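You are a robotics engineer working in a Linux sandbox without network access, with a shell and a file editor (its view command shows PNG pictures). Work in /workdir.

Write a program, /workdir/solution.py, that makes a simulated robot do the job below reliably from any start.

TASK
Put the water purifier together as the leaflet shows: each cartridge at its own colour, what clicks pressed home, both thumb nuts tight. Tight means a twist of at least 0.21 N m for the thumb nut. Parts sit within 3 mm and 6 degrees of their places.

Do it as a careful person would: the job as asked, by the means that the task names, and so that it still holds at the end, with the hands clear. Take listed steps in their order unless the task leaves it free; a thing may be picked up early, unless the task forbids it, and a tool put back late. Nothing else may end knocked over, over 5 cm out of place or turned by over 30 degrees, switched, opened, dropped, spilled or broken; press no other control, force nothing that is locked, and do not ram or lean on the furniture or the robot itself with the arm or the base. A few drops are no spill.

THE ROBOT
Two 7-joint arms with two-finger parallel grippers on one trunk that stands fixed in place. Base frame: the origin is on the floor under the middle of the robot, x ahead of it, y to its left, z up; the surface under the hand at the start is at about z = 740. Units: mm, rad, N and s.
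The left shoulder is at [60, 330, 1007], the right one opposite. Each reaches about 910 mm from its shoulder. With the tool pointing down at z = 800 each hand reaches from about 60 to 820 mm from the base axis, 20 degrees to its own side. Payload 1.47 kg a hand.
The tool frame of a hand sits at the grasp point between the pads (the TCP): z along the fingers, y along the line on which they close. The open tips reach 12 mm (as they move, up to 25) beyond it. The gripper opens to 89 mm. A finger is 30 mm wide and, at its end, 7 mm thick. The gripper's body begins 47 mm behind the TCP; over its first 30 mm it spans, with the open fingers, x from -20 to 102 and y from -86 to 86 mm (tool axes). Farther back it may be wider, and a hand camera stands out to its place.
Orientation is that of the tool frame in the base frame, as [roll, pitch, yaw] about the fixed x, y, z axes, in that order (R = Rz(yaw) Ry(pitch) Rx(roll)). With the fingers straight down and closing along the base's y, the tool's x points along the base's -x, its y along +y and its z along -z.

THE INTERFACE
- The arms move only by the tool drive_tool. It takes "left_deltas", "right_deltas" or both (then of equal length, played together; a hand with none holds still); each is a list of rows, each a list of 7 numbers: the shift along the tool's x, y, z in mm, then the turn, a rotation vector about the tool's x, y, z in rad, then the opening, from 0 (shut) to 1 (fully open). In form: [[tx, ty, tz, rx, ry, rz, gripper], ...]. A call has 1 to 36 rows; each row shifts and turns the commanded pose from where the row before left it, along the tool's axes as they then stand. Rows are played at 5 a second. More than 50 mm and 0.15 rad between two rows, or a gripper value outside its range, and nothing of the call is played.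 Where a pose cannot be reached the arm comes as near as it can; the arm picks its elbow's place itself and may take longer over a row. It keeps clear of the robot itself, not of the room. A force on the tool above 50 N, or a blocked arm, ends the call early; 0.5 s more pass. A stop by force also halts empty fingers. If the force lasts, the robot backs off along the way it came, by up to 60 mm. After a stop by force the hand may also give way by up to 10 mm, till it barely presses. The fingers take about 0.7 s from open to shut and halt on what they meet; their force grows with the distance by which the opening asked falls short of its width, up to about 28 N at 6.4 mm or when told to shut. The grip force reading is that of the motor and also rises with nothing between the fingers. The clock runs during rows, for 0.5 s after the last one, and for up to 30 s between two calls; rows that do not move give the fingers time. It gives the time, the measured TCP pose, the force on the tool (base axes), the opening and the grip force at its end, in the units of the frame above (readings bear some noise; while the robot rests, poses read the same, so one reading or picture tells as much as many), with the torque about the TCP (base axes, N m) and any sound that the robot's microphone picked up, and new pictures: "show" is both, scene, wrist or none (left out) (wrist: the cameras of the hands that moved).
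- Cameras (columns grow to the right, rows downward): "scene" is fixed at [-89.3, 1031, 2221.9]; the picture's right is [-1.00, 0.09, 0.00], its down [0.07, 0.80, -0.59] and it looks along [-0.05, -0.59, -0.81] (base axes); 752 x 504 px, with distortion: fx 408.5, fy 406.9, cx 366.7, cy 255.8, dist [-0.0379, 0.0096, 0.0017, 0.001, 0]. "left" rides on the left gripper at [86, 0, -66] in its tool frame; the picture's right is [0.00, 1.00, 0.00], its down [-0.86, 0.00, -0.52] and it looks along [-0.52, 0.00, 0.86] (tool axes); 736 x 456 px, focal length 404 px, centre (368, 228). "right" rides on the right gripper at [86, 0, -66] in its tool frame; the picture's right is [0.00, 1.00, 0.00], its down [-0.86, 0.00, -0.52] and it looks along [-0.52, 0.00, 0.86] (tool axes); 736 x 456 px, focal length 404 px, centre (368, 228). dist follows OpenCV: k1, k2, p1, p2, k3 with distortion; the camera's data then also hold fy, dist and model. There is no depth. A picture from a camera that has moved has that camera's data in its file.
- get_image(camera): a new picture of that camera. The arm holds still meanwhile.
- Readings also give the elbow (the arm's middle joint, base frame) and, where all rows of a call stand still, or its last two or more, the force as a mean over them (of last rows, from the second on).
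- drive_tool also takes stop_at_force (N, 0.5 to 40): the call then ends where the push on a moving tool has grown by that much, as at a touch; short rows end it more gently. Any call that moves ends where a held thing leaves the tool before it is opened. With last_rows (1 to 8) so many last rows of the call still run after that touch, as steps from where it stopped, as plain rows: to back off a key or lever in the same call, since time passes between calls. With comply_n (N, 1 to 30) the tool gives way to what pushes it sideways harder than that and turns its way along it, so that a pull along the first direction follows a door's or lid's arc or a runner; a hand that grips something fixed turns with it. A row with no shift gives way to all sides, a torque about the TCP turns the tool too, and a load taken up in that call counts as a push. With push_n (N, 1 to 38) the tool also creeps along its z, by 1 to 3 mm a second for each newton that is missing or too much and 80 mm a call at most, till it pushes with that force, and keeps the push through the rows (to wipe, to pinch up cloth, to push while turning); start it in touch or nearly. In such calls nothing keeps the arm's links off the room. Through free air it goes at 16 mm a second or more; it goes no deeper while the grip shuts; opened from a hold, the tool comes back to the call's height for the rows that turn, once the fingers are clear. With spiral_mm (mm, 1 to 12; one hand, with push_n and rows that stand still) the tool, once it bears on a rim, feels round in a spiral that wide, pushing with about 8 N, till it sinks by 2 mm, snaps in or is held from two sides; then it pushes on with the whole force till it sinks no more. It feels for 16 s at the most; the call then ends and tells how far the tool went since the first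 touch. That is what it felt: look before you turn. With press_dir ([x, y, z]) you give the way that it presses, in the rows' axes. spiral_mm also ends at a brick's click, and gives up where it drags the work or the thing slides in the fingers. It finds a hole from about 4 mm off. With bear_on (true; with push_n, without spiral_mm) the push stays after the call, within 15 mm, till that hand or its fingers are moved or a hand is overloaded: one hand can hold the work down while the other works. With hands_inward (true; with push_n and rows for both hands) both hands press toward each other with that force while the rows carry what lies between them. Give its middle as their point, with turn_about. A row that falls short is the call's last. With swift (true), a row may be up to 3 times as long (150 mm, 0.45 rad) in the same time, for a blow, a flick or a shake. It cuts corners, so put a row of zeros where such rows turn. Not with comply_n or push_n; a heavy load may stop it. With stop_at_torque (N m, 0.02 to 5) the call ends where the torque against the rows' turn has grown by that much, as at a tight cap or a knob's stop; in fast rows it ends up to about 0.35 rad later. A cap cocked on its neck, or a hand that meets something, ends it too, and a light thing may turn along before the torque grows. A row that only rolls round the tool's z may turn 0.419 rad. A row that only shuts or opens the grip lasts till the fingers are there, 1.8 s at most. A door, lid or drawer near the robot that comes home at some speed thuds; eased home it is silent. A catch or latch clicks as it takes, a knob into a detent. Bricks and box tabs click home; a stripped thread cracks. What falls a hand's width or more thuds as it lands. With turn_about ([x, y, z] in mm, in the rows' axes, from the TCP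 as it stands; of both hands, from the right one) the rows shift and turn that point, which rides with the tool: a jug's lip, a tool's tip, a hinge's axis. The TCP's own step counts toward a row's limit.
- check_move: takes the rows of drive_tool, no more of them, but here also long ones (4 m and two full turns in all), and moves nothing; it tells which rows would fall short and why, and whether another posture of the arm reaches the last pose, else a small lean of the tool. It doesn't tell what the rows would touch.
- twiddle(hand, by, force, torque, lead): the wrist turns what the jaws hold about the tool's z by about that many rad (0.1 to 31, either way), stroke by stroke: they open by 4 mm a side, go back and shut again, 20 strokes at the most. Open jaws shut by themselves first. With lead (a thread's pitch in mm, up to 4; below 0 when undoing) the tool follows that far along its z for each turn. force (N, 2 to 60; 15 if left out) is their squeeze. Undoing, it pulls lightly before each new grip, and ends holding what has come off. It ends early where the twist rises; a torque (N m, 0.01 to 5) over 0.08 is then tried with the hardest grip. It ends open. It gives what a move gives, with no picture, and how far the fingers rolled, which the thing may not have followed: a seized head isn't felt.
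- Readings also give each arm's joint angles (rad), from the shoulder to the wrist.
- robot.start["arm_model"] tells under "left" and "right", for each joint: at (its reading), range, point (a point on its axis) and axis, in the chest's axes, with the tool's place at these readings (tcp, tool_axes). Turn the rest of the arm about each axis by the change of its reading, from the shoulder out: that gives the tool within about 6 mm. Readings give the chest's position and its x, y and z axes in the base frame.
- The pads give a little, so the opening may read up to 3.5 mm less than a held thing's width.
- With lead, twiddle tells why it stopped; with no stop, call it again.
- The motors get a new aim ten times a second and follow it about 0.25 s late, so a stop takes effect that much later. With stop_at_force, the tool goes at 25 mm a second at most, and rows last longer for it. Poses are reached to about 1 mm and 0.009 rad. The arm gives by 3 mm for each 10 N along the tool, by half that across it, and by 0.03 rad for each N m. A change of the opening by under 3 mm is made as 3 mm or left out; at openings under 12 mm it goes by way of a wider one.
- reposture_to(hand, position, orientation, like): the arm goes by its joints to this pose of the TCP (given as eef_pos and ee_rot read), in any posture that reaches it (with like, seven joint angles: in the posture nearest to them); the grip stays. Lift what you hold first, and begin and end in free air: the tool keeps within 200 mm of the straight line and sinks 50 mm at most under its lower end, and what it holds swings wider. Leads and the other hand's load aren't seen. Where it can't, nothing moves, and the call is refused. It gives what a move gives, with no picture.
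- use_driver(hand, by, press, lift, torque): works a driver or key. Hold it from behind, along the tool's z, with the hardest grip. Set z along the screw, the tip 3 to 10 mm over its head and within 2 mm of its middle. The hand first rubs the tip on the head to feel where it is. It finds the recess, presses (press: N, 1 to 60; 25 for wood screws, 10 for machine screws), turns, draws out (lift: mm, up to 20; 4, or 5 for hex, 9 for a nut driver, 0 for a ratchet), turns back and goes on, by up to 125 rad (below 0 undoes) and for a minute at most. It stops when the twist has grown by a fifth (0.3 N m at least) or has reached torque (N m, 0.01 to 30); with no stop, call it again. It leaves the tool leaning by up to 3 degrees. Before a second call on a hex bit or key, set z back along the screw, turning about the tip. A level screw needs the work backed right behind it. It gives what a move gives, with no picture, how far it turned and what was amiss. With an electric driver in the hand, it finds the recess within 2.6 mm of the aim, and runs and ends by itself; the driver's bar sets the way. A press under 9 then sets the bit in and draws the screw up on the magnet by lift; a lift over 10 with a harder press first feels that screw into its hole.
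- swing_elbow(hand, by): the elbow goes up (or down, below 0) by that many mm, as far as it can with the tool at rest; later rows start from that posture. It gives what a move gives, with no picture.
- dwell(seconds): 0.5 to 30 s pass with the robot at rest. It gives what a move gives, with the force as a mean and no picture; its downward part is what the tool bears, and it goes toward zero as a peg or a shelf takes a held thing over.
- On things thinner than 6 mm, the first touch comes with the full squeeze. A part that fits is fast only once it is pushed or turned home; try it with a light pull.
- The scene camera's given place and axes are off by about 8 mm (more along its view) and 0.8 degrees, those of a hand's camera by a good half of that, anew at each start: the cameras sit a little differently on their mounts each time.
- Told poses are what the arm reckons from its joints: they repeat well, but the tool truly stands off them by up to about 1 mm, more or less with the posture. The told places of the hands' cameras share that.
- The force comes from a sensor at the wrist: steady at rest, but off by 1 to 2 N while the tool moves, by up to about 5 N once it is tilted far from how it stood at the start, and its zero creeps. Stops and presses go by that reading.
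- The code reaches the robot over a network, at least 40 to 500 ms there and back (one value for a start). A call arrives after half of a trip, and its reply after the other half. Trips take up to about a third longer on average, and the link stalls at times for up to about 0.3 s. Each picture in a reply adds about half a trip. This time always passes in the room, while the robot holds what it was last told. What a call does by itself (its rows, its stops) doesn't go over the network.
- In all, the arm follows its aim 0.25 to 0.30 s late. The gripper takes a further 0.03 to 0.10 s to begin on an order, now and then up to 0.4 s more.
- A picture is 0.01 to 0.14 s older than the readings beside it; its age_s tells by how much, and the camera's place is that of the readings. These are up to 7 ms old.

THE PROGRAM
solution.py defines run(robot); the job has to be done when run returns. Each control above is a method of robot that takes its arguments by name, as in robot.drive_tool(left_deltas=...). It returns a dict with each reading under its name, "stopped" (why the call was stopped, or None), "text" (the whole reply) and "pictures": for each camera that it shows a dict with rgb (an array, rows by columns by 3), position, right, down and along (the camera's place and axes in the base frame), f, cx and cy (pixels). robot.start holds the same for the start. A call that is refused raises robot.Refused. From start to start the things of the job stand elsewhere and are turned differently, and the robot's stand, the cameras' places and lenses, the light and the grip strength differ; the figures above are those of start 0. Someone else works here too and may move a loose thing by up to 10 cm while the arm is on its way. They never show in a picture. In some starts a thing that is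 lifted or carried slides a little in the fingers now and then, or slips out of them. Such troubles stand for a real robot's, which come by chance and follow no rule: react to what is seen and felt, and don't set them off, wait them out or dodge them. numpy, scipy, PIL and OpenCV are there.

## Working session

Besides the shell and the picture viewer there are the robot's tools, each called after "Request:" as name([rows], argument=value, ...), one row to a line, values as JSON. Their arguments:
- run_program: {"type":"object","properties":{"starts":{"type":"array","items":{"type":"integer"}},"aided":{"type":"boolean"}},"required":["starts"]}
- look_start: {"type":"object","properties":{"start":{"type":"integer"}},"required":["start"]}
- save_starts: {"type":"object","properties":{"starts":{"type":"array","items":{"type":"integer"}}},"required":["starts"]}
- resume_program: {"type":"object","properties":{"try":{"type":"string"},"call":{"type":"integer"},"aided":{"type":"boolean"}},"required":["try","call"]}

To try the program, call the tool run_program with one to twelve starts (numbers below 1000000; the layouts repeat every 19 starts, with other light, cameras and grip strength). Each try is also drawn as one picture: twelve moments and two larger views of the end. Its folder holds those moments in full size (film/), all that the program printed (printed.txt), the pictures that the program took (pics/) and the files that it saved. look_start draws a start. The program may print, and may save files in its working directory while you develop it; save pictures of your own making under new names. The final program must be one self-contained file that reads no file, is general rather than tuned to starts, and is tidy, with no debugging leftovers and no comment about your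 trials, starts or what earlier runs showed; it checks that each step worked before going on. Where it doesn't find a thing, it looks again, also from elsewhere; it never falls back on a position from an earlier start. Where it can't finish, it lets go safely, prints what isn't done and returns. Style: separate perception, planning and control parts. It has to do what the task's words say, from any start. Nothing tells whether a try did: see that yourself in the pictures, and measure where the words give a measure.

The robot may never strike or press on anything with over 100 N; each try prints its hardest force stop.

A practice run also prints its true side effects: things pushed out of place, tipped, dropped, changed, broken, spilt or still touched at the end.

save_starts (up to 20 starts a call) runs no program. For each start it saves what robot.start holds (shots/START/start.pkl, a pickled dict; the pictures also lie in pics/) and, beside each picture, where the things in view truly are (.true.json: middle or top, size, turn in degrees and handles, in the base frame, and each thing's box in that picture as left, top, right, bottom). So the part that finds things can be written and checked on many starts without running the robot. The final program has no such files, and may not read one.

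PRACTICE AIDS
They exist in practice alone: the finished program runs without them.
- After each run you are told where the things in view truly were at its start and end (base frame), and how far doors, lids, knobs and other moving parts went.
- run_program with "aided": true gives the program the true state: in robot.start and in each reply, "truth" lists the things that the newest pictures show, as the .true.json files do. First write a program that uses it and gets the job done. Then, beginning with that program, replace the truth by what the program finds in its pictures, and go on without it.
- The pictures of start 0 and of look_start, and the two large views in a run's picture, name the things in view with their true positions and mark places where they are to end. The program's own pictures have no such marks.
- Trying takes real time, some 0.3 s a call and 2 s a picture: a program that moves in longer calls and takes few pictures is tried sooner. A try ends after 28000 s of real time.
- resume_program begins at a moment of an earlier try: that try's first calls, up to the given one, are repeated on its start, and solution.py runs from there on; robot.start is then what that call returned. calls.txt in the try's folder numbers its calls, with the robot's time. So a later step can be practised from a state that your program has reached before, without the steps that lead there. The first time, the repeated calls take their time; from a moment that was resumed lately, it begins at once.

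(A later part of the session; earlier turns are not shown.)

```bash
cd /workdir; cat src/d_scene.py
```

```text
FREE = (8, 8, 8, 0.3, 0.3, 0.5)
LEVEL = (8, 8, 8, 0.004, 0.004, 0.5)
RESTING = (8, 8, 0.3, 0.004, 0.004, 0.5)
SURE, CLEAR = 0.5, 0.75
CELL, AREA_CORNER, AREA_CELLS = 4.0, np.array([200.0, -800.0]), (225, 400)


def moved(kind, first, second):
    """How far the farthest point of a part goes between two poses."""
    points = kind.skin if kind.turns else kind.skin * EZ
    return norm(place(first, points) - place(second, points), axis=1).max()


def rests_of(kind, up):
    """The axes of a part that may point up; of a round part's sides, the one nearest `up`."""
    if not kind.turns:
        return np.array([rest if rest[2] else unit(up * [1, 1, 0] + 1e-9 * EX) for rest in kind.rests])
    return np.vstack([kind.rests, -kind.rests[kind.rests[:, 2] == 0]])


def shown(maps, points, weights=1.0):
    """The mean of each view's map (value, weight) over groups of points (n, k, 3)."""
    weights = np.broadcast_to(weights, points.shape[:2])
    total, weight = 0, 0.4 * weights.sum(1) + 1e-6
    for view, values in maps.items():
        pixels, inside = view.project(points)
        value = np.einsum("nkc,nk->nc", view.read(values, pixels), inside * weights)
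        total, weight = total + value[:, 0], weight + value[:, 1]
    return total / weight


class Part:
    """A piece of the kit: where it is (None if lost) and the views that show it there."""

    def __init__(self, kind):
        self.kind, self.pose, self.views, self.agreement = kind, None, [], 0.0
        self.slot, self.last_seen, self.misses = None, None, 0

    def lose(self):
        if self.pose is not None:
            self.last_seen = self.centre
        if self.slot is not None:
            self.slot.part, self.slot.tight = None, False
        self.pose, self.views, self.slot = None, [], None

    def take(self, guess):
        self.pose, self.views, self.agreement = guess.pose, guess.views, guess.agreement

    @property
    def centre(self):
        return place(self.pose, self.kind.shape.centre)


class Scene:
    """All that is known of the things on the table."""

    def __init__(self):
        self.eyes = {side: Eye() for side in SIDES}
        self.chance = np.random.default_rng(1)
        self.base, self.board, self.base_doubtful = Part(BASE), None, False
        self.socket_paints, self.stands, self.surveyed = [], {}, False
        self.parts = [Part(kind) for kind in (*CARTRIDGES.values(), KNOB, BAR, GRID, LINK,
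                                              LINK, SPOUT, NUT, NUT)]
        self.seen, self.bare = np.zeros((2, *AREA_CELLS))
        self.furniture = np.zeros(AREA_CELLS)

    def bodies(self, *but):
        return [(part.kind.shape, part.pose) for part in (self.base, *self.parts)
                if part.pose is not None and part not in but]

    def home_for(self, part, slot):
        """The pose at home in a slot that is nearest to how the part is turned now."""
        home = self.base.pose @ slot.home
        if part.kind is BAR and part.pose[2, 2] < 0:
            home = home @ turned(frame(), np.pi * EY, BAR.middle)
        upright = turn(shortest_turn(part.pose[:3, 2], home[:3, 2])) @ part.pose[:3, :3]
        angle, turns = heading(frame(rotation=home[:3, :3].T @ upright)), part.kind.turns
        if turns:
            angle = np.round(angle * turns / (2 * np.pi)) * 2 * np.pi / turns
        return home @ spin(angle * EZ)

    def ground(self, points):
        """The height of the board or the table under points."""
        local = place(inverse(self.board), points)
        on_board = (abs(local[..., :2]) < BOARD_SHAPE.corners.max(0)[:2]).all(-1)
        return self.board[2, 3] - np.where(on_board, 0, BOARD_THICKNESS)

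    # ---- The base, which also serves to calibrate the cameras

    def find_base(self, view):
        """Looks for four discs of different colours in a row. Tells whether it found them."""
        level = TABLE_TOP + BOARD_THICKNESS
        discs = []
        for paint in CARTRIDGE_PAINTS:
            _, _, stats, middles = cv2.connectedComponentsWithStats(np.uint8(view.paints == paint))
            spots = view.at_height(middles[1:], level + PLATE_TOP)
            depth = place(inverse(view.pose), spots)[:, 2]
            areas = stats[1:, cv2.CC_STAT_AREA] * (depth / view.focal) ** 2
            discs += [(paint, spot) for spot, area in zip(spots, areas) if 120 < area < 700]
        best = None
        for (_, first), (_, last) in itertools.permutations(discs, 2):
            if abs(norm(first - last) - (SOCKET_YS[0] - SOCKET_YS[-1])) > 15:
                continue
            along = unit(first - last)
            pose = frame((first + last) / 2 - PLATE_TOP * EZ, np.c_[np.cross(along, EZ), along, EZ])
            sockets = [place(pose, np.array([0, y, PLATE_TOP])) for y in SOCKET_YS]
            paints = [next((p for p, spot in discs if norm(spot - s) < 9), None) for s in sockets]
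            if set(paints) == set(CARTRIDGE_PAINTS):
                guess = Guess(BASE.shape, pose, [view], [], (20, 20, 8, 0.01, 0.01, 0.1))
                adjust([guess], (10, 7, 5, 4, 3, 2))
                guess.weigh()
                if guess.agreement > 0.6 and (best is None or guess.agreement > best.agreement):
                    best, self.socket_paints = guess, paints
        if best is not None:
            self.base.pose = best.pose
        return best is not None

    def calibrate(self, views):
        """Fits the base and the cameras' mounts and whites to views from many sides."""
        eyes = list({view.eye: None for view in views})
        level = frame([*self.base.pose[:2, 3], TABLE_TOP + BOARD_THICKNESS], turn(heading(self.base.pose) * EZ))
        guess = Guess(BASE.shape, level, views, [], (20, 20, 0.5, 0.0005, 0.0005, 0.1))
        adjust([guess], (16, 16, 12, 10, 7, 5, 4), eyes=eyes)
        adjust([guess], (3, 2.5, 2, 2), views, eyes)
        self.base.pose = guess.pose
        top = place(guess.pose, box((-30, 30), (-60, 0, 60), [BLOCK_TOP]))
        for eye in eyes:
            own = [view for view in views if view.eye is eye]
            eye.white = np.median(np.vstack([view.read(view.image, view.project(top)[0])[view.project(top)[1]]
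                                             for view in own]), 0)
            for view in own:
                view.paints = classify(view.image, eye.white)
        return guess.weigh().agreement > 0.7

    def find_board(self, views):
        guess = Guess(BOARD_SHAPE, self.base.pose, views, self.bodies(), (60, 60, 0.01, 1e-4, 1e-4, 0.2))
        adjust([guess], (60, 40, 20, 10, 5, 3))
        self.board = guess.pose

    # ---- Furniture: whatever large thing covers the table beside the board

    def map_furniture(self, views):
        cells = AREA_CORNER + CELL * np.moveaxis(np.indices(AREA_CELLS), 0, -1)
        points = np.dstack([cells, np.full(AREA_CELLS, self.board[2, 3] - BOARD_THICKNESS)])
        on_board = self.ground(points) > points[..., 2] + 1
        for view in views:
            pixels, inside = view.project(points)
            inside &= ~view.read(view.cover([(BOARD_SHAPE, self.board), *self.bodies()], 3), pixels)
            table = cv2.erode(np.uint8(view.paints == TABLE), np.ones((3, 3), np.uint8))
            self.seen += inside
            self.bare += inside & (view.read(table, pixels) > 0)
        nearest = distance_transform_edt((self.seen == 0) | on_board, return_distances=False, return_indices=True)
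        covered = np.uint8((self.bare <= 0.3 * self.seen)[tuple(nearest)] & ~on_board)
        covered = cv2.morphologyEx(covered, cv2.MORPH_CLOSE, np.ones((5, 5), np.uint8))
        covered = cv2.morphologyEx(covered, cv2.MORPH_OPEN, np.ones((17, 17), np.uint8))
        self.furniture = CELL * (cv2.distanceTransform(covered, cv2.DIST_L2, 5)
                                 - cv2.distanceTransform(1 - covered, cv2.DIST_L2, 5)).clip(-99, 99)

    def into_furniture(self, points):
        """How far points stand within the furniture's outline; below zero beside it."""
        index = (points[..., :2] - AREA_CORNER) / CELL
        return map_coordinates(self.furniture, np.moveaxis(index, -1, 0), order=1, mode="nearest")

    # ---- Close looks at things whose place is roughly known

    def track(self, part, view, slack, jolts=(), axes=np.eye(3)):
        """The part fitted to one view. Unless that is clear, it is tried from nudged and
        from jolted poses too. Of two fits that are as good, the nearer one is taken."""
        others, best, most = self.bodies(part), None, -np.inf
        nudges = 2 * np.r_[np.eye(6)[:3], -np.eye(6)[:3]]
        for jolt, reach, enough in [(np.zeros(6), 7, 1), *[(nudge, 5, 0.9) for nudge in nudges],
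                                    *[(jolt, 14, CLEAR + 0.05) for jolt in (np.zeros(6), *jolts)]]:
            if best is not None and best.agreement > enough:
                break
            guess = Guess(part.kind.shape, part.pose, [view], others, slack, axes, lenient=True)
            guess.pose = shifted(turned(part.pose, axes @ jolt[3:], part.centre), axes @ jolt[:3])
            adjust([guess], [r for r in (14, 10, 7, 5, 3.5, 3, 2.5) if r <= reach])
            guess.weigh()
            merit = guess.evidence - 0.03 * guess.due * min(moved(part.kind, part.pose, guess.pose), 4)
            if merit > most:
                best, most = guess, merit
        return best

    def confirm(self, part, view):
        """Refines where a part lies, or finds it nearby. Tells whether it still lay there."""
        guess, before = self.track(part, view, (2, 2, 0.6, 0.02, 0.02, 0.05)), part.pose
        if self.convincing(part.kind, guess) and moved(part.kind, before, guess.pose) < 5:
            rival = guess if part.kind is BAR else self._best_of_kin(part.kind, guess)
            mistaken = rival.agreement > guess.agreement + 0.08 and rival.evidence > guess.evidence
            part.take(rival if mistaken else guess)
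            return not mistaken
        self.find(part, [view], part.centre)
        return False

    def track_held(self, part, view):
        """Refines how a part sits between the fingers. Tells whether it could be made out."""
        jolts = [np.array([x, 0, z, 0, angle, 0]) for x, z, angle in
                 ((0, 7, 0), (0, -7, 0), (7, 0, 0), (-7, 0, 0), (0, 0, 0.2), (0, 0, -0.2),
                  (0, 14, 0), (0, 0, 0.4), (0, 0, -0.4))]
        guess = self.track(part, view, (2, 0.6, 1.5, 0.02, 0.06, 0.02), jolts, view.tool[:3, :3])
        if self.convincing(part.kind, guess, 0.4):
            part.take(guess)
            return True
        return False

    def track_base(self, view):
        """Refines the base's pose, and that of all that is fitted to it."""
        jolts = [np.array([x, y, 0, 0, 0, 0]) for x in (-8, 8) for y in (-8, 8)]
        guess = self.track(self.base, view, (2, 2, 0.5, 0.002, 0.002, 0.01), jolts)
        if guess.agreement > SURE:
            self.move_base(guess.pose)
        return guess.agreement > SURE or guess.due < 150

    def move_base(self, pose):
        for part in self.parts:
            if part.slot is not None:
                part.pose = pose @ inverse(self.base.pose) @ part.pose
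        self.base.pose = pose

    def refind_base(self, views):
        """Searches the views for a base that has been pushed. Tells whether it is found."""
        fitted = [part for part in self.parts if part.slot is not None]
        others, pose = self.bodies(self.base, *fitted), self.base.pose
        maps = {view: np.dstack([SUITS[WHITE, view.paints], np.ones(view.paints.shape, np.float32)])
                * ~view.cover(others, 1)[..., None] for view in views}
        inner = box(np.linspace(-112, 39, 7), np.linspace(-149, 149, 13), [PLATE_TOP])
        outer = np.vstack([box((-126, 53), np.linspace(-150, 150, 13), [0]),
                           box(np.linspace(-115, 42, 7), (-163, 163), [0])])
        poses = pose[None]
        for spread_mm in (50, 20, 10, 5, 3, 1.5):
            jolt = self.chance.normal(0, spread_mm, (600, 3))
            poses = poses[np.arange(600) % len(poses)] @ frame(jolt * (1, 1, 0), turn(jolt * EZ / 250))
            poses = poses[np.argsort(shown(maps, place(poses, outer)) - shown(maps, place(poses, inner)))[:15]]
        for candidate in poses[:5]:
            self.move_base(candidate)
            guess = Guess(BASE.shape, candidate, views, self.bodies(self.base), (20, 20, 0.5, 0.002, 0.002, 0.2))
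            adjust([guess], (14, 10, 7, 5, 3, 2))
            if guess.weigh().agreement > 0.65:
                self.move_base(guess.pose)
                return True
        self.move_base(pose)
        return False

    def audit(self, views, *but):
        """Searches anew for the parts, unless they are fast, whose places the views show to be empty."""
        for part in self.parts:
            fast = part.slot is not None and (part.slot.clicks or part.slot.tight)
            if part.pose is not None and part not in but and part.kind.paint != SHINY and not fast:
                guess = Guess(part.kind.shape, part.pose, views, self.bodies(part), FREE)
                suits = self.suits(part.kind, guess)
                if len(suits) > 24 and suits.mean() < (0.4 if guess.weigh().agreement < 0.3 else 0.2):
                    self.find(part, views, part.centre)

    # ---- Loose parts

    def find(self, part, views, near=None, within=160, least=SURE, hints=()):
        """Searches the views for a part, anywhere or near a point. Tells whether it is found."""
        kind, others, best = part.kind, self.bodies(part), None
        hints = [*hints] + [part.pose] * (part.pose is not None)
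        part.lose()
        if not views:
            return False
        proposals = [self._propose(kind, views, others, near, within, on_base)
                     for on_base in (False, True)[:1 + self.surveyed]]
        for pose in itertools.chain(hints, *proposals):
            guess = self._best_of_kin(kind, self.refine(kind, pose, views, others))
            if self.convincing(kind, guess, least) and self.possible(kind, guess.pose, others):
                best = guess if best is None or guess.evidence > best.evidence else best
                if guess.agreement > CLEAR:
                    break
        if best is not None:
            part.take(best)
        return best is not None

    def find_missing(self, views):
        """Searches for all parts that are not known: the clear cases first, the doubtful twice."""
        missing = [part for part in self.parts if part.pose is None]
        for part in missing:
            self.find(part, views, least=SURE if part.kind in CARTRIDGES.values() else 0.7)
        for part in missing + missing:
            if part.pose is None or part.agreement < CLEAR:
                self.find(part, views)
        for part in missing:
            self.note_stand(part)
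        self.surveyed = True

    def note_stand(self, part):
        """Notes the holder in which the spout stands, or the blocks on which the bar lies."""
        shape = {SPOUT: SPOUT_HOLDER, BAR: BAR_BLOCKS}.get(part.kind)
        if shape and part.pose is not None and abs(part.pose[2, 2]) > 0.95 and shape not in self.stands:
            level = frame(part.pose[:3, 3], turn(heading(part.pose) * EZ))
            level[2, 3] = self.ground(level[:3, 3]) if part.kind is SPOUT else part.centre[2] - 3
            self.stands[shape] = level

    def convincing(self, kind, guess, least=SURE):
        """Whether edges and paint bear a guess out. Gloss may hide the paint of a clear one."""
        glossy = kind.paint == SHINY or guess.agreement > CLEAR
        return guess.agreement > least and self.suits(kind, guess).mean() > (0.25 if glossy else 0.5)

    def possible(self, kind, pose, others):
        """Whether a part could stay in a pose: it has to lie flat on the ground or bear on
        something, and must not stand within anything."""
        probes, points, back = place(pose, kind.probes), place(pose, kind.shape.points), inverse(pose)
        sunk = self.sinking(kind, pose)
        within, borne = np.zeros(len(probes), bool), self.into_furniture(points).max() > -5
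        for shape, at in [*others, *self.stands.items()]:
            if norm(place(at, shape.centre) - place(pose, kind.shape.centre)) < shape.radius + kind.shape.radius + 4:
                within |= np.any([s.contains(place(inverse(at), probes), 1.5) for s in shape.solids], 0)
                borne |= shape.distance(place(inverse(at), points)).min() < 3.5
                borne |= kind.shape.distance(place(back @ at, shape.corners)).min() < 3.5
        borne |= kind.shape.distance(place(back @ self.board, BOARD_SHAPE.points)).min() < 4
        flat = (rests_of(kind, pose[2, :3]) @ pose[2, :3]).max() > 0.99
        return sunk < 4 and within.mean() < 0.15 and (borne or (flat and sunk > (-18 if kind is BAR else -3)))

    def _best_of_kin(self, kind, guess):
        """Tries the poses in which a part would look much the same."""
        if guess.agreement < 0.22 or kind in (SPOUT, BASE):
            return guess
        if kind is BAR:
            changes = [frame(shift * EY) for shift in (-27, -18, -9, 9, 18, 27)]
        elif kind in (LINK, NUT, KNOB):
            axis = EY if kind is LINK else unit(np.cross(guess.pose[2, :3], EZ) + 1e-9 * EX)
            changes = [turned(frame(), k * np.pi / 2 * axis, kind.middle) for k in (1, 2, 3)]
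        else:
            changes = [turned(frame(), np.pi * EX, kind.middle)]
        rivals = [guess]
        for pose in guess.pose @ np.array(changes):
            rise = self.sinking(kind, pose) - self.sinking(kind, guess.pose) if kind in (NUT, KNOB) else 0
            rivals.append(self.refine(kind, shifted(pose, rise * EZ), guess.views, guess.others))
        odds = np.array([1 + 0.15 * (r.pose[2, 2] > 0.7) - 0.3 * (not self.possible(kind, r.pose, r.others))
                         for r in rivals])
        agreement = odds * [rival.agreement for rival in rivals]
        evidence = odds * [rival.evidence for rival in rivals]
        best = rivals[np.where(agreement > agreement.max() - 0.15, evidence, -np.inf).argmax()]
        return self._best_of_kin(kind, best) if best.evidence > 1.02 * abs(guess.evidence) else best

    def sinking(self, kind, pose):
        """How deep a part's lowest corner lies under the ground; below zero if it floats."""
        corners = place(pose, kind.shape.corners)
        return (self.ground(corners) - corners[:, 2]).max()

    def refine(self, kind, pose, views, others, reaches=(8, 6, 4, 3, 2.5, 2)):
        """Fits a pose freely, then as lying flat if that suits the pictures as well."""
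        views = [view for view in views if view.project(place(pose, kind.probes))[1].mean() > 0.3]
        free = Guess(kind.shape, pose, views, others, FREE)
        adjust([free], reaches)
        free.weigh()
        up = free.pose[2, :3]
        rests = rests_of(kind, up)
        rest = free.pose[:3, :3] @ rests[(rests @ up).argmax()]
        level = turned(free.pose, shortest_turn(rest, EZ), free.centre)
        raised = kind is BAR and self.sinking(kind, level) < -6
        level = shifted(level, EZ * self.sinking(kind, level) * (not raised))
        far = norm(place(level, kind.probes) - place(free.pose, kind.probes), axis=1).max() > 7
        possible = self.possible(kind, free.pose, others)
        if far and (free.agreement < 0.3 or (free.agreement > CLEAR and possible)):
            return free
        flat = Guess(kind.shape, level, views, others, LEVEL if raised else RESTING)
        adjust([flat], reaches if far else (4, 2.5, 2))
        flat.weigh()
        return free if possible and free.agreement > flat.agreement + (0 if far else 0.06) else flat

    @staticmethod
    def suits(kind, guess):
        """How well the pixels within a guess suit the part's paint."""
        points, values = place(guess.pose, kind.probes), [np.zeros(3)]
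        for view in guess.views:
            pixels, open_to_view = view.project(points)
            for shape, pose in [*guess.others, (view.fingers, view.tool)]:
                open_to_view &= ~shape.hides(pose, points, view.pose[:3, 3], 0.0)
            values.append(SUITS[kind.paint, view.read(view.paints, pixels[open_to_view])])
        return np.concatenate(values)

    def _propose(self, kind, views, others, near, within, on_base):
        """Yields rough poses at which a part fills a patch of its paint in all views."""
        explained = [body for body in others if not (on_base and body[0] is BASE.shape)]
        headroom = STUD_TOP if on_base else 20
        seed_maps, crowd_maps, maps, seeds = {}, {}, {}, [np.zeros((0, 3))]
        for view in views:
            free = ~view.cover(explained, 2)
            known = np.where(view.cover(others, 1), np.float32(0.2), np.float32(1))
            suits = patch = SUITS[kind.paint, view.paints] * free
            if kind is SPOUT:
                patch = np.float32(view.paints == SLATE) * free
                suits = np.maximum(suits, glitter(view.image) * ~view.cover(explained, 5))
            seed_maps[view], crowd_maps[view], maps[view] = (
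                np.dstack([cv2.GaussianBlur(m, (0, 0), 1.2), np.maximum(known, m)])
                for m in (patch, np.maximum(patch, 1 - known), suits))
            spots = np.argwhere(seed_maps[view][..., 0] > 0.45)[:, ::-1]
            if len(spots):
                spots = spots[self.chance.integers(len(spots), size=min(30000, 4 * len(spots)))]
                spots = view.at_height(spots, TABLE_TOP + 5 + (headroom + 35) * self.chance.random(len(spots)))
                index = (spots[:, :2] - AREA_CORNER) / CELL
                spots = spots[((index > 0) & (index < AREA_CELLS)).all(1) & (self.into_furniture(spots) < 0)]
                if near is not None:
                    spots = spots[norm(spots[:, :2] - near[:2], axis=1) < within]
                seeds.append(spots[:2500])
        seeds = np.vstack(seeds)
        worth = shown(seed_maps, seeds[:, None] + 4 * np.r_[np.eye(3), -np.eye(3)])
        seeds, worth = seeds[worth > 0.2], worth[worth > 0.2]
        worth *= 1 - 0.7 * shown(crowd_maps, seeds[:, None] + ring(min(kind.shape.radius + 10, 40), 0, count=10))
        worth *= (1 - 0.015 * (seeds[:, 2] - self.ground(seeds) - 2 * kind.shape.half[2] - headroom + 20)).clip(0.5, 1)
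        for _ in range(16):
            seeds, worth = seeds[worth > 0.15], worth[worth > 0.15]
            if not len(seeds):
                return
            top = seeds[worth.argmax()]
            close = norm(seeds - top, axis=1) < np.clip(0.6 * kind.shape.radius, 15, 50)
            facing = {view: m for view, m in maps.items() if view.project(top, -2 * kind.shape.radius)[1]}
            value, pose = self._evolve(kind, seeds[close & (worth > 0.6 * worth.max())], facing, headroom)
            covers = {view: np.dstack([view.cover([(kind.shape, pose)], 3), np.ones_like(m[..., 0])])
                      for view, m in facing.items()}
            worth[close | (shown(covers, seeds[:, None]) > 0.35)] = 0
            if value > 0.15 and self.into_furniture(place(pose, kind.probes)).mean() < 0:
                yield pose

    def _evolve(self, kind, seeds, maps, headroom):
        """The best pose that a random search finds round the seeds, with its merit."""
        chance, count = self.chance, 900
        ups = np.array([shortest_turn(rest, EZ) for rest in rests_of(kind, EX)])
        rotations = turn(chance.uniform(0, 7, (count, 1)) * EZ) @ turn(ups[chance.integers(len(ups), size=count)])
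        flat = chance.random(count) < 0.6
        rotations[~flat] = turn(chance.normal(0, 0.3, ((~flat).sum(), 3))) @ rotations[~flat]
        inner = kind.probes[chance.integers(len(kind.probes), size=count)]
        inner = (kind.middle + 7 * EZ if kind is SPOUT else inner * 0.7 + kind.middle * 0.3) - kind.shape.centre
        centres = seeds[chance.integers(len(seeds), size=count)] - (rotations @ inner[..., None])[..., 0]
        hull = kind.shape.corners[::max(1, len(kind.shape.corners) // 40)]
        for spread_mm in (6, 5, 4, 3, 2, 1.5, 1, 0):
            poses = frame(centres - rotations @ kind.shape.centre, rotations)
            corners = place(poses, hull)
            sunk = (self.ground(corners) - corners[..., 2]).max(1)
            rise = (sunk - np.where(flat, 0, sunk.clip(-headroom, 2)))[:, None] * EZ
            poses, centres = shifted(poses, rise), centres + rise
            level = np.exp(-(poses[:, 2, :3] @ kind.shell_normals.T / 0.4) ** 2)
            values = (shown(maps, place(poses, kind.probes)) + 0.02 * flat
                      - 0.4 * shown(maps, place(poses, kind.shell), level))
            order = np.argsort(-values)
            if not spread_mm:
                return values[order[0]], poses[order[0]]
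            pick = np.repeat(np.r_[order[flat[order]][:int(3 * spread_mm)],
                                   order[~flat[order]][:int(3 * spread_mm)]], 10)
            flat, jolt = flat[pick], chance.normal(0, spread_mm, (len(pick), 6))
            jolt[::10], jolt[flat, 3:5] = 0, 0
            centres = centres[pick] + 0.7 * jolt[:, :3]
            rotations = turn(jolt[:, 3:] / kind.shape.radius) @ rotations[pick]
```

```bash
cd /workdir; cat src/b_kit.py; cat devtail.py; cat tk.py
```

```text
# ======================================================================================
# The kit's shapes. A part's frame has its origin under its foot, and z up as it is fitted.
# ======================================================================================

BOARD, TABLE, WHITE, GREY, BLACK, SLATE, YELLOW, GREEN, BLUE, RED, TEAL, SHINY = range(12)
CARTRIDGE_PAINTS = {YELLOW: "yellow", GREEN: "green", BLUE: "blue", RED: "red"}
TABLE_TOP = 740.0
BOARD_THICKNESS = 9.0

SOCKET_YS = (90.0, 30.0, -30.0, -90.0)
LINK_YS = (60.0, -60.0)
POST_YS = (140.0, -140.0)
STEM_XY, TRAY_XY, SPOUT_XY = (-80.0, 90.0), (-80.0, -45.0), (-80.0, -120.0)
PLATE_TOP, BLOCK_TOP, POST_TOP, STUD_TOP = 12.0, 30.0, 122.5, 147.0
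SOCKET_DEPTH = 14.0


def around(centre, half):
    return centre - half, centre + half


def rounded_box(x, y, z, edge):
    """A box with its upper edges taken off."""
    inset = np.array([edge, -edge])
    return np.vstack([box(x, y, (z[0], z[1] - edge)), box(x + inset, y + inset, [z[1]])])


def base_shape():
    sockets = [lathe([(23.6, 10), (23.6, 36)], (0, y), 16) for y in SOCKET_YS]
    solids = [Solid(rounded_box((-117.6, 44.6), (-154.5, 154.5), (2, PLATE_TOP), 2), WHITE, "outline"),
              Solid(box((-36, 36), (-124, 124), (PLATE_TOP, BLOCK_TOP)), hollows=sockets),
              Solid(lathe([(18, PLATE_TOP), (18, 18)], STEM_XY), SLATE, "outline"),
              Solid(lathe([(3.8, 18), (3.8, 27.5)], STEM_XY, 16), shows="none")]
    marks = []
    for (x, y), (dx, dy), wall, top in ((TRAY_XY, (27.6, 38.6), 3.2, 19), (SPOUT_XY, (9.5, 12.6), 5.3, 26)):
        solids.append(Solid(box(around(x, dx + wall), around(y, dy + wall), (PLATE_TOP, top)),
                            hollows=[box(around(x, dx), around(y, dy), (10, top + 5))]))
        marks.append((rectangle(around(x, dx), around(y, dy), top), EZ))
    for y in POST_YS:
        solids += [Solid(lathe([(8, PLATE_TOP), (8, POST_TOP)], (0, y), 16), shows="flanks"),
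                   Solid(lathe([(3.9, POST_TOP), (3.9, STUD_TOP - 0.4)], (0, y), 16), shows="outline")]
    for y in SOCKET_YS:
        marks += [(ring(23.6, BLOCK_TOP, (0, y)), EZ), (ring(11.9, PLATE_TOP + 0.2, (0, y), 24), EZ),
                  (box([-36], around(y, 18), (13.7, 29))[[0, 1, 3, 2]], -EX)]
    return Shape(solids, marks, spacing=5.0)


def cartridge_shape(paint):
    body = lathe([(19.5, 0), (23, 3.5), (23.1, 31), (23.1, 80), (23, 88), (21, 90)])
    nipple = lathe([(4.9, 90), (4.9, 99.3), (3.4, 100.8)], count=16)
    shape = Shape([Solid(body, paint, "outline"), Solid(nipple, SHINY, "outline")],
                  faint=[(ring(19.5, 0), -EZ), (ring(23.1, 31), ring(1, 0)),
                         (ring(23, 88), ring(0.92, 0.38)), (ring(21, 90), EZ)])
    glossy_foot = (shape.points[:, 2] < 31) & ~shape.faint
    shape.paint[glossy_foot] = SHINY
    return shape


def link_shape():
    return Shape([Solid(rounded_box((-11.8, 11.8), (-42.7, 42.7), (0, 20), 1.5), SLATE, "outline")],
                 [(ring(5.3, 0, (0, y), 16), -EZ) for y in (30, -30)],
                 [(box((-5, 5), [s * 42.2], [19.5]), unit(s * EY + 0.2 * EZ)) for s in (1, -1)])


def bar_shape():
    x, y, faces = (-13.1, 13.1), (-153.9, 153.9), ((0, -EZ), (6, EZ))
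    return Shape([Solid(box(x, y, (0, 6)), SHINY, "none")],
                 [(rectangle(x, y, z), up) for z, up in faces]
                 + [(ring(4.7, z, (0, post), 16), up) for post in POST_YS for z, up in faces], spacing=5.0)


def nut_shape():
    return Shape([Solid(lathe([(14.9, 3.8), (14.9, 14.9)], count=10), BLACK, "outline"),
                  Solid(lathe([(9.3, 0), (9.3, 3.8)], count=20), BLACK, "outline")],
                 [(ring(4, 14.9, count=16), EZ), (ring(4, 0, count=16), -EZ)], spacing=2.0)


def knob_shape():
    return Shape([Solid(lathe([(15.7, 0), (15.7, 19.6), (13.3, 22)]), TEAL, "outline")],
                 [(ring(4.2, 0, count=16), -EZ)])


def grid_shape():
    ribs = [(rectangle((-22.7, 22.7), around(7.72 * k, 1.85), 20.5), EZ) for k in range(-4, 5)]
    return Shape([Solid(box((-26.4, 26.4), (-37.4, 37.4), (0, 18.3)), SLATE)], ribs)


def spout_shape():
    top, reach, first, second = 101.0, 71.0, 19.5, 15.0
    arc = np.linspace(0, np.pi / 2, 5)
    line = [(0, 40, 0),
            *[(first * (1 - np.cos(a)), top - first * (1 - np.sin(a)), a) for a in arc],
            *[(reach - second * (1 - np.sin(a)), top - second * (1 - np.cos(a)), a + np.pi / 2) for a in arc],
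            (reach, 77, np.pi)]
    rings = [place(frame((0, y, z), turn(-a * EX)), ring(4.9, 0, count=16)) for y, z, a in line]
    shape = Shape([Solid(box((-9, 9), (-11.9, 11.9), (0, 40)), SLATE),
                   *[Solid(np.vstack(pair), SHINY, "flanks") for pair in zip(rings, rings[1:])]])
    shape.faint |= shape.points[:, 2] < SOCKET_DEPTH
    return shape


def finger_tip(width):
    """How far the fingers reach beyond the grasp point at an opening."""
    return -30.04 + np.sqrt(55.0 ** 2 - (width / 2 - 8.95) ** 2)


def finger_boxes(width):
    """Pad, back and knuckle of both fingers, as ranges along the tool's axes."""
    half, tip = width / 2, finger_tip(width)
    one = [(15.5, (half, half + 7), (tip - 40, tip)),
           (8.5, (half + 7, half + 14.5), (tip - 48, tip - 7)),
           (14, (half + 2, half + 16), (-50, tip - 40))]
    return [((-x, x), np.multiply(y, sign), z) for x, y, z in one for sign in (1, -1)]


class Kind:
    """A sort of part. `rests` lists the axes of its frame that point up when it lies still,
    the usual one first. `turns` is how many turns about its z leave it the same (0: any)."""

    def __init__(self, name, shape, paint, rests, turns):
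        self.name, self.shape, self.paint, self.turns = name, shape, paint, turns
        self.rests = unit(np.array(rests, float))
        chance = np.random.default_rng(0)
        cloud = chance.uniform(shape.corners.min(0), shape.corners.max(0), (20000, 3))
        depth = np.min([s.distance(cloud) for s in shape.solids if s.paint in (paint, SLATE)], 0)
        self.probes = spread(cloud[depth < -1.2], 48)
        self.middle = shape.solids[0].centre
        self.skin = spread(np.vstack([shape.corners, shape.points]), 70)
        cloud = chance.uniform(shape.corners.min(0) - 10, shape.corners.max(0) + 10, (20000, 3))
        self.shell = spread(cloud[abs(shape.distance(cloud) - 8) < 1], 40)
        slope = [shape.distance(self.shell + axis) - shape.distance(self.shell - axis) for axis in np.eye(3)]
        self.shell_normals = unit(np.transpose(slope))


def spread(points, count):
    """A choice of points that lie far apart."""
    chosen, distance = [], np.full(len(points), np.inf)
    for _ in range(count):
        chosen.append(points[distance.argmax()])
        distance = np.minimum(distance, norm(points - chosen[-1], axis=1))
    return np.array(chosen)


BASE = Kind("base", base_shape(), WHITE, [EZ], 1)
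CARTRIDGES = {paint: Kind(name + " cartridge", cartridge_shape(paint), paint, [EZ, EX], 0)
              for paint, name in CARTRIDGE_PAINTS.items()}
LINK = Kind("link", link_shape(), SLATE, [EZ, -EZ, EX, EY], 2)
BAR = Kind("bar", bar_shape(), SHINY, [EZ], 2)
NUT = Kind("thumb nut", nut_shape(), BLACK, [EZ, -EZ, EX], 0)
KNOB = Kind("knob", knob_shape(), TEAL, [EZ, -EZ, EX], 0)
GRID = Kind("grid", grid_shape(), SLATE, [EZ, -EZ, EX], 2)
SPOUT = Kind("spout", spout_shape(), SHINY, [(0, -0.055, 1), (0, -0.76, 0.65), (1, -0.03, -0.05), (-1, -0.03, -0.05)], 1)

BOARD_SHAPE = Shape([Solid(box((-170, 170), (-410, 410), (-BOARD_THICKNESS, 0)), BOARD, "outline")],
                    spacing=12.0)
SPOUT_HOLDER = Shape([Solid(box((-14.5, 14.5), (-17.5, 17.5), (0, SOCKET_DEPTH)), shows="none",
                            hollows=[box((-9.5, 9.5), (-12.5, 12.5), (-2, 20))])])
BAR_BLOCKS = Shape([Solid(box((-18, 18), around(y, 7), (-12, 0)), shows="none") for y in (-75, 75)])


class Slot:
    """A place on the base for a part. The part meets its rim `lead` mm above home and is
    pushed in with `force`. Some slots guide their part in, some click, some have a thread."""

    def __init__(self, kind, position, lead, force, guides=False, clicks=False, thread=0.0):
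        self.kind, self.home, self.lead, self.force = kind, frame(position), lead, force
        self.guides, self.clicks, self.thread = guides, clicks, thread
        self.part, self.pressed, self.tight = None, False, False


def leaflet(socket_paints):
    """The steps of the leaflet in their order, each a list of slots."""
    return [[Slot(CARTRIDGES[paint], (0, y, PLATE_TOP), 18, 30, guides=True, clicks=True)
             for paint, y in zip(socket_paints, SOCKET_YS)],
            [Slot(LINK, (0, y, 102), 11, 30, clicks=True) for y in LINK_YS],
            [Slot(BAR, (0, 0, POST_TOP), STUD_TOP - POST_TOP, 6)],
            [Slot(NUT, (0, y, 128), STUD_TOP - 128, 4, thread=7) for y in POST_YS],
            [Slot(KNOB, (*STEM_XY, 18), 12, 30, guides=True, clicks=True),
             Slot(GRID, (*TRAY_XY, PLATE_TOP), 7, 20)],
            [Slot(SPOUT, (*SPOUT_XY, PLATE_TOP), 14, 30, clicks=True)]]


# ---- development logging (not in the final file)
import sys, pickle, time as _time, traceback
np.set_printoptions(precision=2, suppress=True, linewidth=220)
_N=[0]
def _brief(v):
    if isinstance(v,list) and v and isinstance(v[0],list): return f'{len(v)}x{np.round(v[-1],2).tolist()}'
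    if isinstance(v,list): return np.round(v,2).tolist()
    return v
class _Spy:
    def __init__(s,r): s.r=r;s.start=r.start;s.Refused=r.Refused
    def __getattr__(s,name):
        def f(**kw):
            _N[0]+=1
            try: d=getattr(s.r,name)(**kw)
            except Exception as e: print(f'  #{_N[0]}',name,'REFUSED',e);raise
            side=kw.get('hand') or ('left' if 'left_deltas' in kw else 'right')
            extra=[l for l in d['text'].split('\n') if not l.startswith(('left_','right_','chest','t:','pictures')) and 'joints allow' not in l]
            print(f'  #{_N[0]} t{d["t"]}',name[:5],{k[:6]:_brief(v) for k,v in kw.items() if k not in('orientation','hand')},'->',d[side+'_eef_pos'],'F',d[side+'_contact_force'],'Tz',d[side+'_wrist_torque'][2],'w',d[side+'_gripper_width'],'q',np.round(d[side+'_joint angles'],2).tolist() if name!='drive_tool' else '',extra,flush=True)
            if d.get('pictures'):
                d2=dict(d);d2['pictures']={c:dict(p,rgb=cv2.imencode('.png',np.ascontiguousarray(p['rgb'],np.uint8))[1]) for c,p in d['pictures'].items()}
                pickle.dump((side,d2),open('k%03d.pkl'%_N[0],'wb'))
            return d
        return f
def _wrap(cls,name,say):
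    f=getattr(cls,name)
    def g(self,*a,**k):
        t=_time.process_time();pre=a[0].pose if a and isinstance(a[0],Part) else None
        r=f(self,*a,**k);say(self,a,r,pre,_time.process_time()-t);return r
    setattr(cls,name,g)
def _lean(t): return round(np.degrees(np.arccos(-t[2,2].clip(-1,1))))
def _track(self,a,g,pre,t):
    ax=a[4] if len(a)>4 else np.eye(3);s=g.strayed()
    print(f'     track {a[0].kind.name} agree {g.agreement:.2f} due {g.due:.0f} shift {s[:3]@ax} turn {np.degrees(s[3:]@ax)} at {g.centre}')
    pickle.dump(dict(kind=a[0].kind.name,anchor=g.anchor,pose=g.pose,mount=a[1].eye.mount,white=a[1].eye.white,slack=a[2],axes=ax,base=self.base.pose,parts=[p.pose for p in self.parts],index=([self.base]+self.parts).index(a[0])),open('g%03d_%s.pkl'%(_N[0],a[0].kind.name[:4]),'wb'))
_wrap(Scene,'track',_track)
_wrap(Scene,'find',lambda s,a,r,pre,t:print(f'     find {a[0].kind.name} {r} '+(f'{a[0].centre} up {a[0].pose[2,:3]} agree {a[0].agreement:.2f}' if r else '')+f' cpu {t:.1f}'))
_wrap(Planner,'route',lambda s,a,r,pre,t:print(f'     route {None if r is None else [np.round(w[0][:3,3]).tolist() for w in r]} cpu {t:.1f}'))
_wrap(Job,'check',lambda s,a,r,pre,t:print(f'CHECK {a[0].kind.name} clicked {s.rig.clicked} fitted {a[0].slot is not None}'))
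_wrap(Job,'tighten',lambda s,a,r,pre,t:print(f'TIGHT {a[0].tight}'))
_shift=Job.shift
def _sh(self,m):
    print(f'MOVE {m.part.kind.name} {m.side} {"goal" if m.slot else "stage"} cost {m.grip.cost:.1f}+{m.pick.cost:.1f}+{m.drop.cost:.1f} lean {_lean(m.pick.tool)} {_lean(m.drop.tool)} from {m.part.centre} to {m.drop.pose[:3,3]}')
    _shift(self,m)
Job.shift=_sh
_drag=Job.drag
def _dr(self,m):
    print(f'DRAG {m.part.kind.name} {m.side} cost {m.cost:.1f} lean {_lean(m.pick.tool)} from {m.part.centre} by {(m.drop.tool-m.pick.tool)[:3,3]}')
    _drag(self,m)
Job.drag=_dr
_adv=Job.advance
def _ad(self,slots):
    sc=self.scene
    pickle.dump(dict(eyes={s:(e.mount,e.white) for s,e in sc.eyes.items()},base=sc.base.pose,board=sc.board,paints=sc.socket_paints,furniture=sc.furniture.astype(np.float32),stands=[(sh is BAR_BLOCKS,p) for sh,p in sc.stands.items()],parts=[(p.pose,p.last_seen) for p in sc.parts],slots=[(sc.parts.index(s.part) if s.part else None,s.tight) for st in self.steps for s in st],hands={s:(h.asked,h.parked) for s,h in self.hands.items()},start={k:v for k,v in _START[0].items() if k!='pictures'}),open('s%03d.pkl'%_N[0],'wb'))
    _adv(self,slots)
Job.advance=_ad
_START=[None]
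def restore(job,path):
    d=pickle.load(open(path,'rb'));sc=job.scene
    for s,(m,w) in d['eyes'].items(): sc.eyes[s].mount,sc.eyes[s].white=m,w
    sc.base.pose,sc.board,sc.socket_paints,sc.furniture=d['base'],d['board'],d['paints'],d['furniture']
    sc.stands={(BAR_BLOCKS if b else SPOUT_HOLDER):p for b,p in d["stands"]};sc.surveyed=True
    for p,(x,l) in zip(sc.parts,d['parts']): p.pose,p.last_seen=x,l
    job.steps=leaflet(sc.socket_paints)
    for s,(i,t) in zip([s for st in job.steps for s in st],d['slots']):
        if i is not None: s.part=sc.parts[i];s.part.slot=s;s.tight=t
    for s,(a,p) in d['hands'].items(): job.hands[s].asked,job.hands[s].parked=a,p
_run=run
def run(robot):
    out=sys.stdout;sys.stdout=open('log.txt','w');spy=_Spy(robot);_START[0]=robot.start
    if RESUME:
        d=pickle.load(open(RESUME,'rb'));_START[0]=d['start'];spy.start=dict(robot.start,arm_model=d['start']['arm_model']);_N[0]=int(RESUME[-7:-4])
        Job.survey=lambda self:restore(self,RESUME)
    try: _run(spy)
    except Exception: traceback.print_exc(file=sys.stdout)
    sys.stdout.close();sys.stdout=out
    L=open('log.txt').read().split('\n')
    print('\n'.join([l[:70] for l in L if l and not l.startswith((' ','MOVE','CHECK','TIGHT'))][-5:]),'cpu',round(_time.process_time()))
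from dv import *
import os
import functools
@functools.lru_cache(None)
def _mt(run,side):
    e=Eye()
    for f in sorted(glob.glob(f'/workdir/runs/{run}_*/k*.pkl'))[:40]:
        s,d=pickle.load(open(f,'rb'))
        if s==side:
            p=d['pictures'][s];e.steady(frame(p['position'],Rotation.from_matrix(np.stack([p['right'],p['down'],p['along']],1)).as_matrix()),tool_of(d,s))
    return e.tools
def meantools(run,side): return list(_mt(run,side))
def runview(run,n,g=None):
    side,d=pickle.load(open(glob.glob(f'/workdir/runs/{run}_*/k{n:03d}.pkl')[0],'rb'))
    for p in d['pictures'].values(): p['rgb']=cv2.imdecode(p['rgb'],1)
    e=Eye();e.tools=list(g['tools']) if g and 'tools' in g else meantools(run,side)
    if g: e.mount,e.white=g['mount'],g['white']
    return view_of((side,d),{side:e})
def tracks(run,n=None):
    for f in sorted(glob.glob(f'/workdir/runs/{run}_*/g{"%03d"%n if n else "???"}_*.pkl')):
        g=pickle.load(open(f,'rb'));k=int(os.path.basename(f)[1:4]);sc=Scene();sc.base.pose=g['base']
        for p,x in zip(sc.parts,g['parts']): p.pose=x
        part=([sc.base]+sc.parts)[g['index']];part.pose=g['anchor']
        yield k,g,sc,part
if __name__=='__main__':
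    run=sys.argv[1];ims=[];pal='p' in sys.argv;z=float(os.environ.get('Z',1))
    for n in [int(a) for a in sys.argv[2:] if a.isdigit()]:
        G=[];v=None
        for k,g,sc,part in tracks(run,n):
            v=runview(run,n,g);G.append(Guess(part.kind.shape,g['pose'],[v],sc.bodies(part),FREE))
        v=v or runview(run,n)
        im=draw(v,G,z=2,reach=3);im=cv2.resize(im,None,fx=z/2,fy=z/2,interpolation=cv2.INTER_AREA);cv2.putText(im,str(n),(5,20),0,.7,(255,255,0),2);ims.append(im)
        if pal: ims.append(cv2.resize(PAL[v.paints],im.shape[1::-1]))
    sheet(ims,2 if z>.75 else 3)
```

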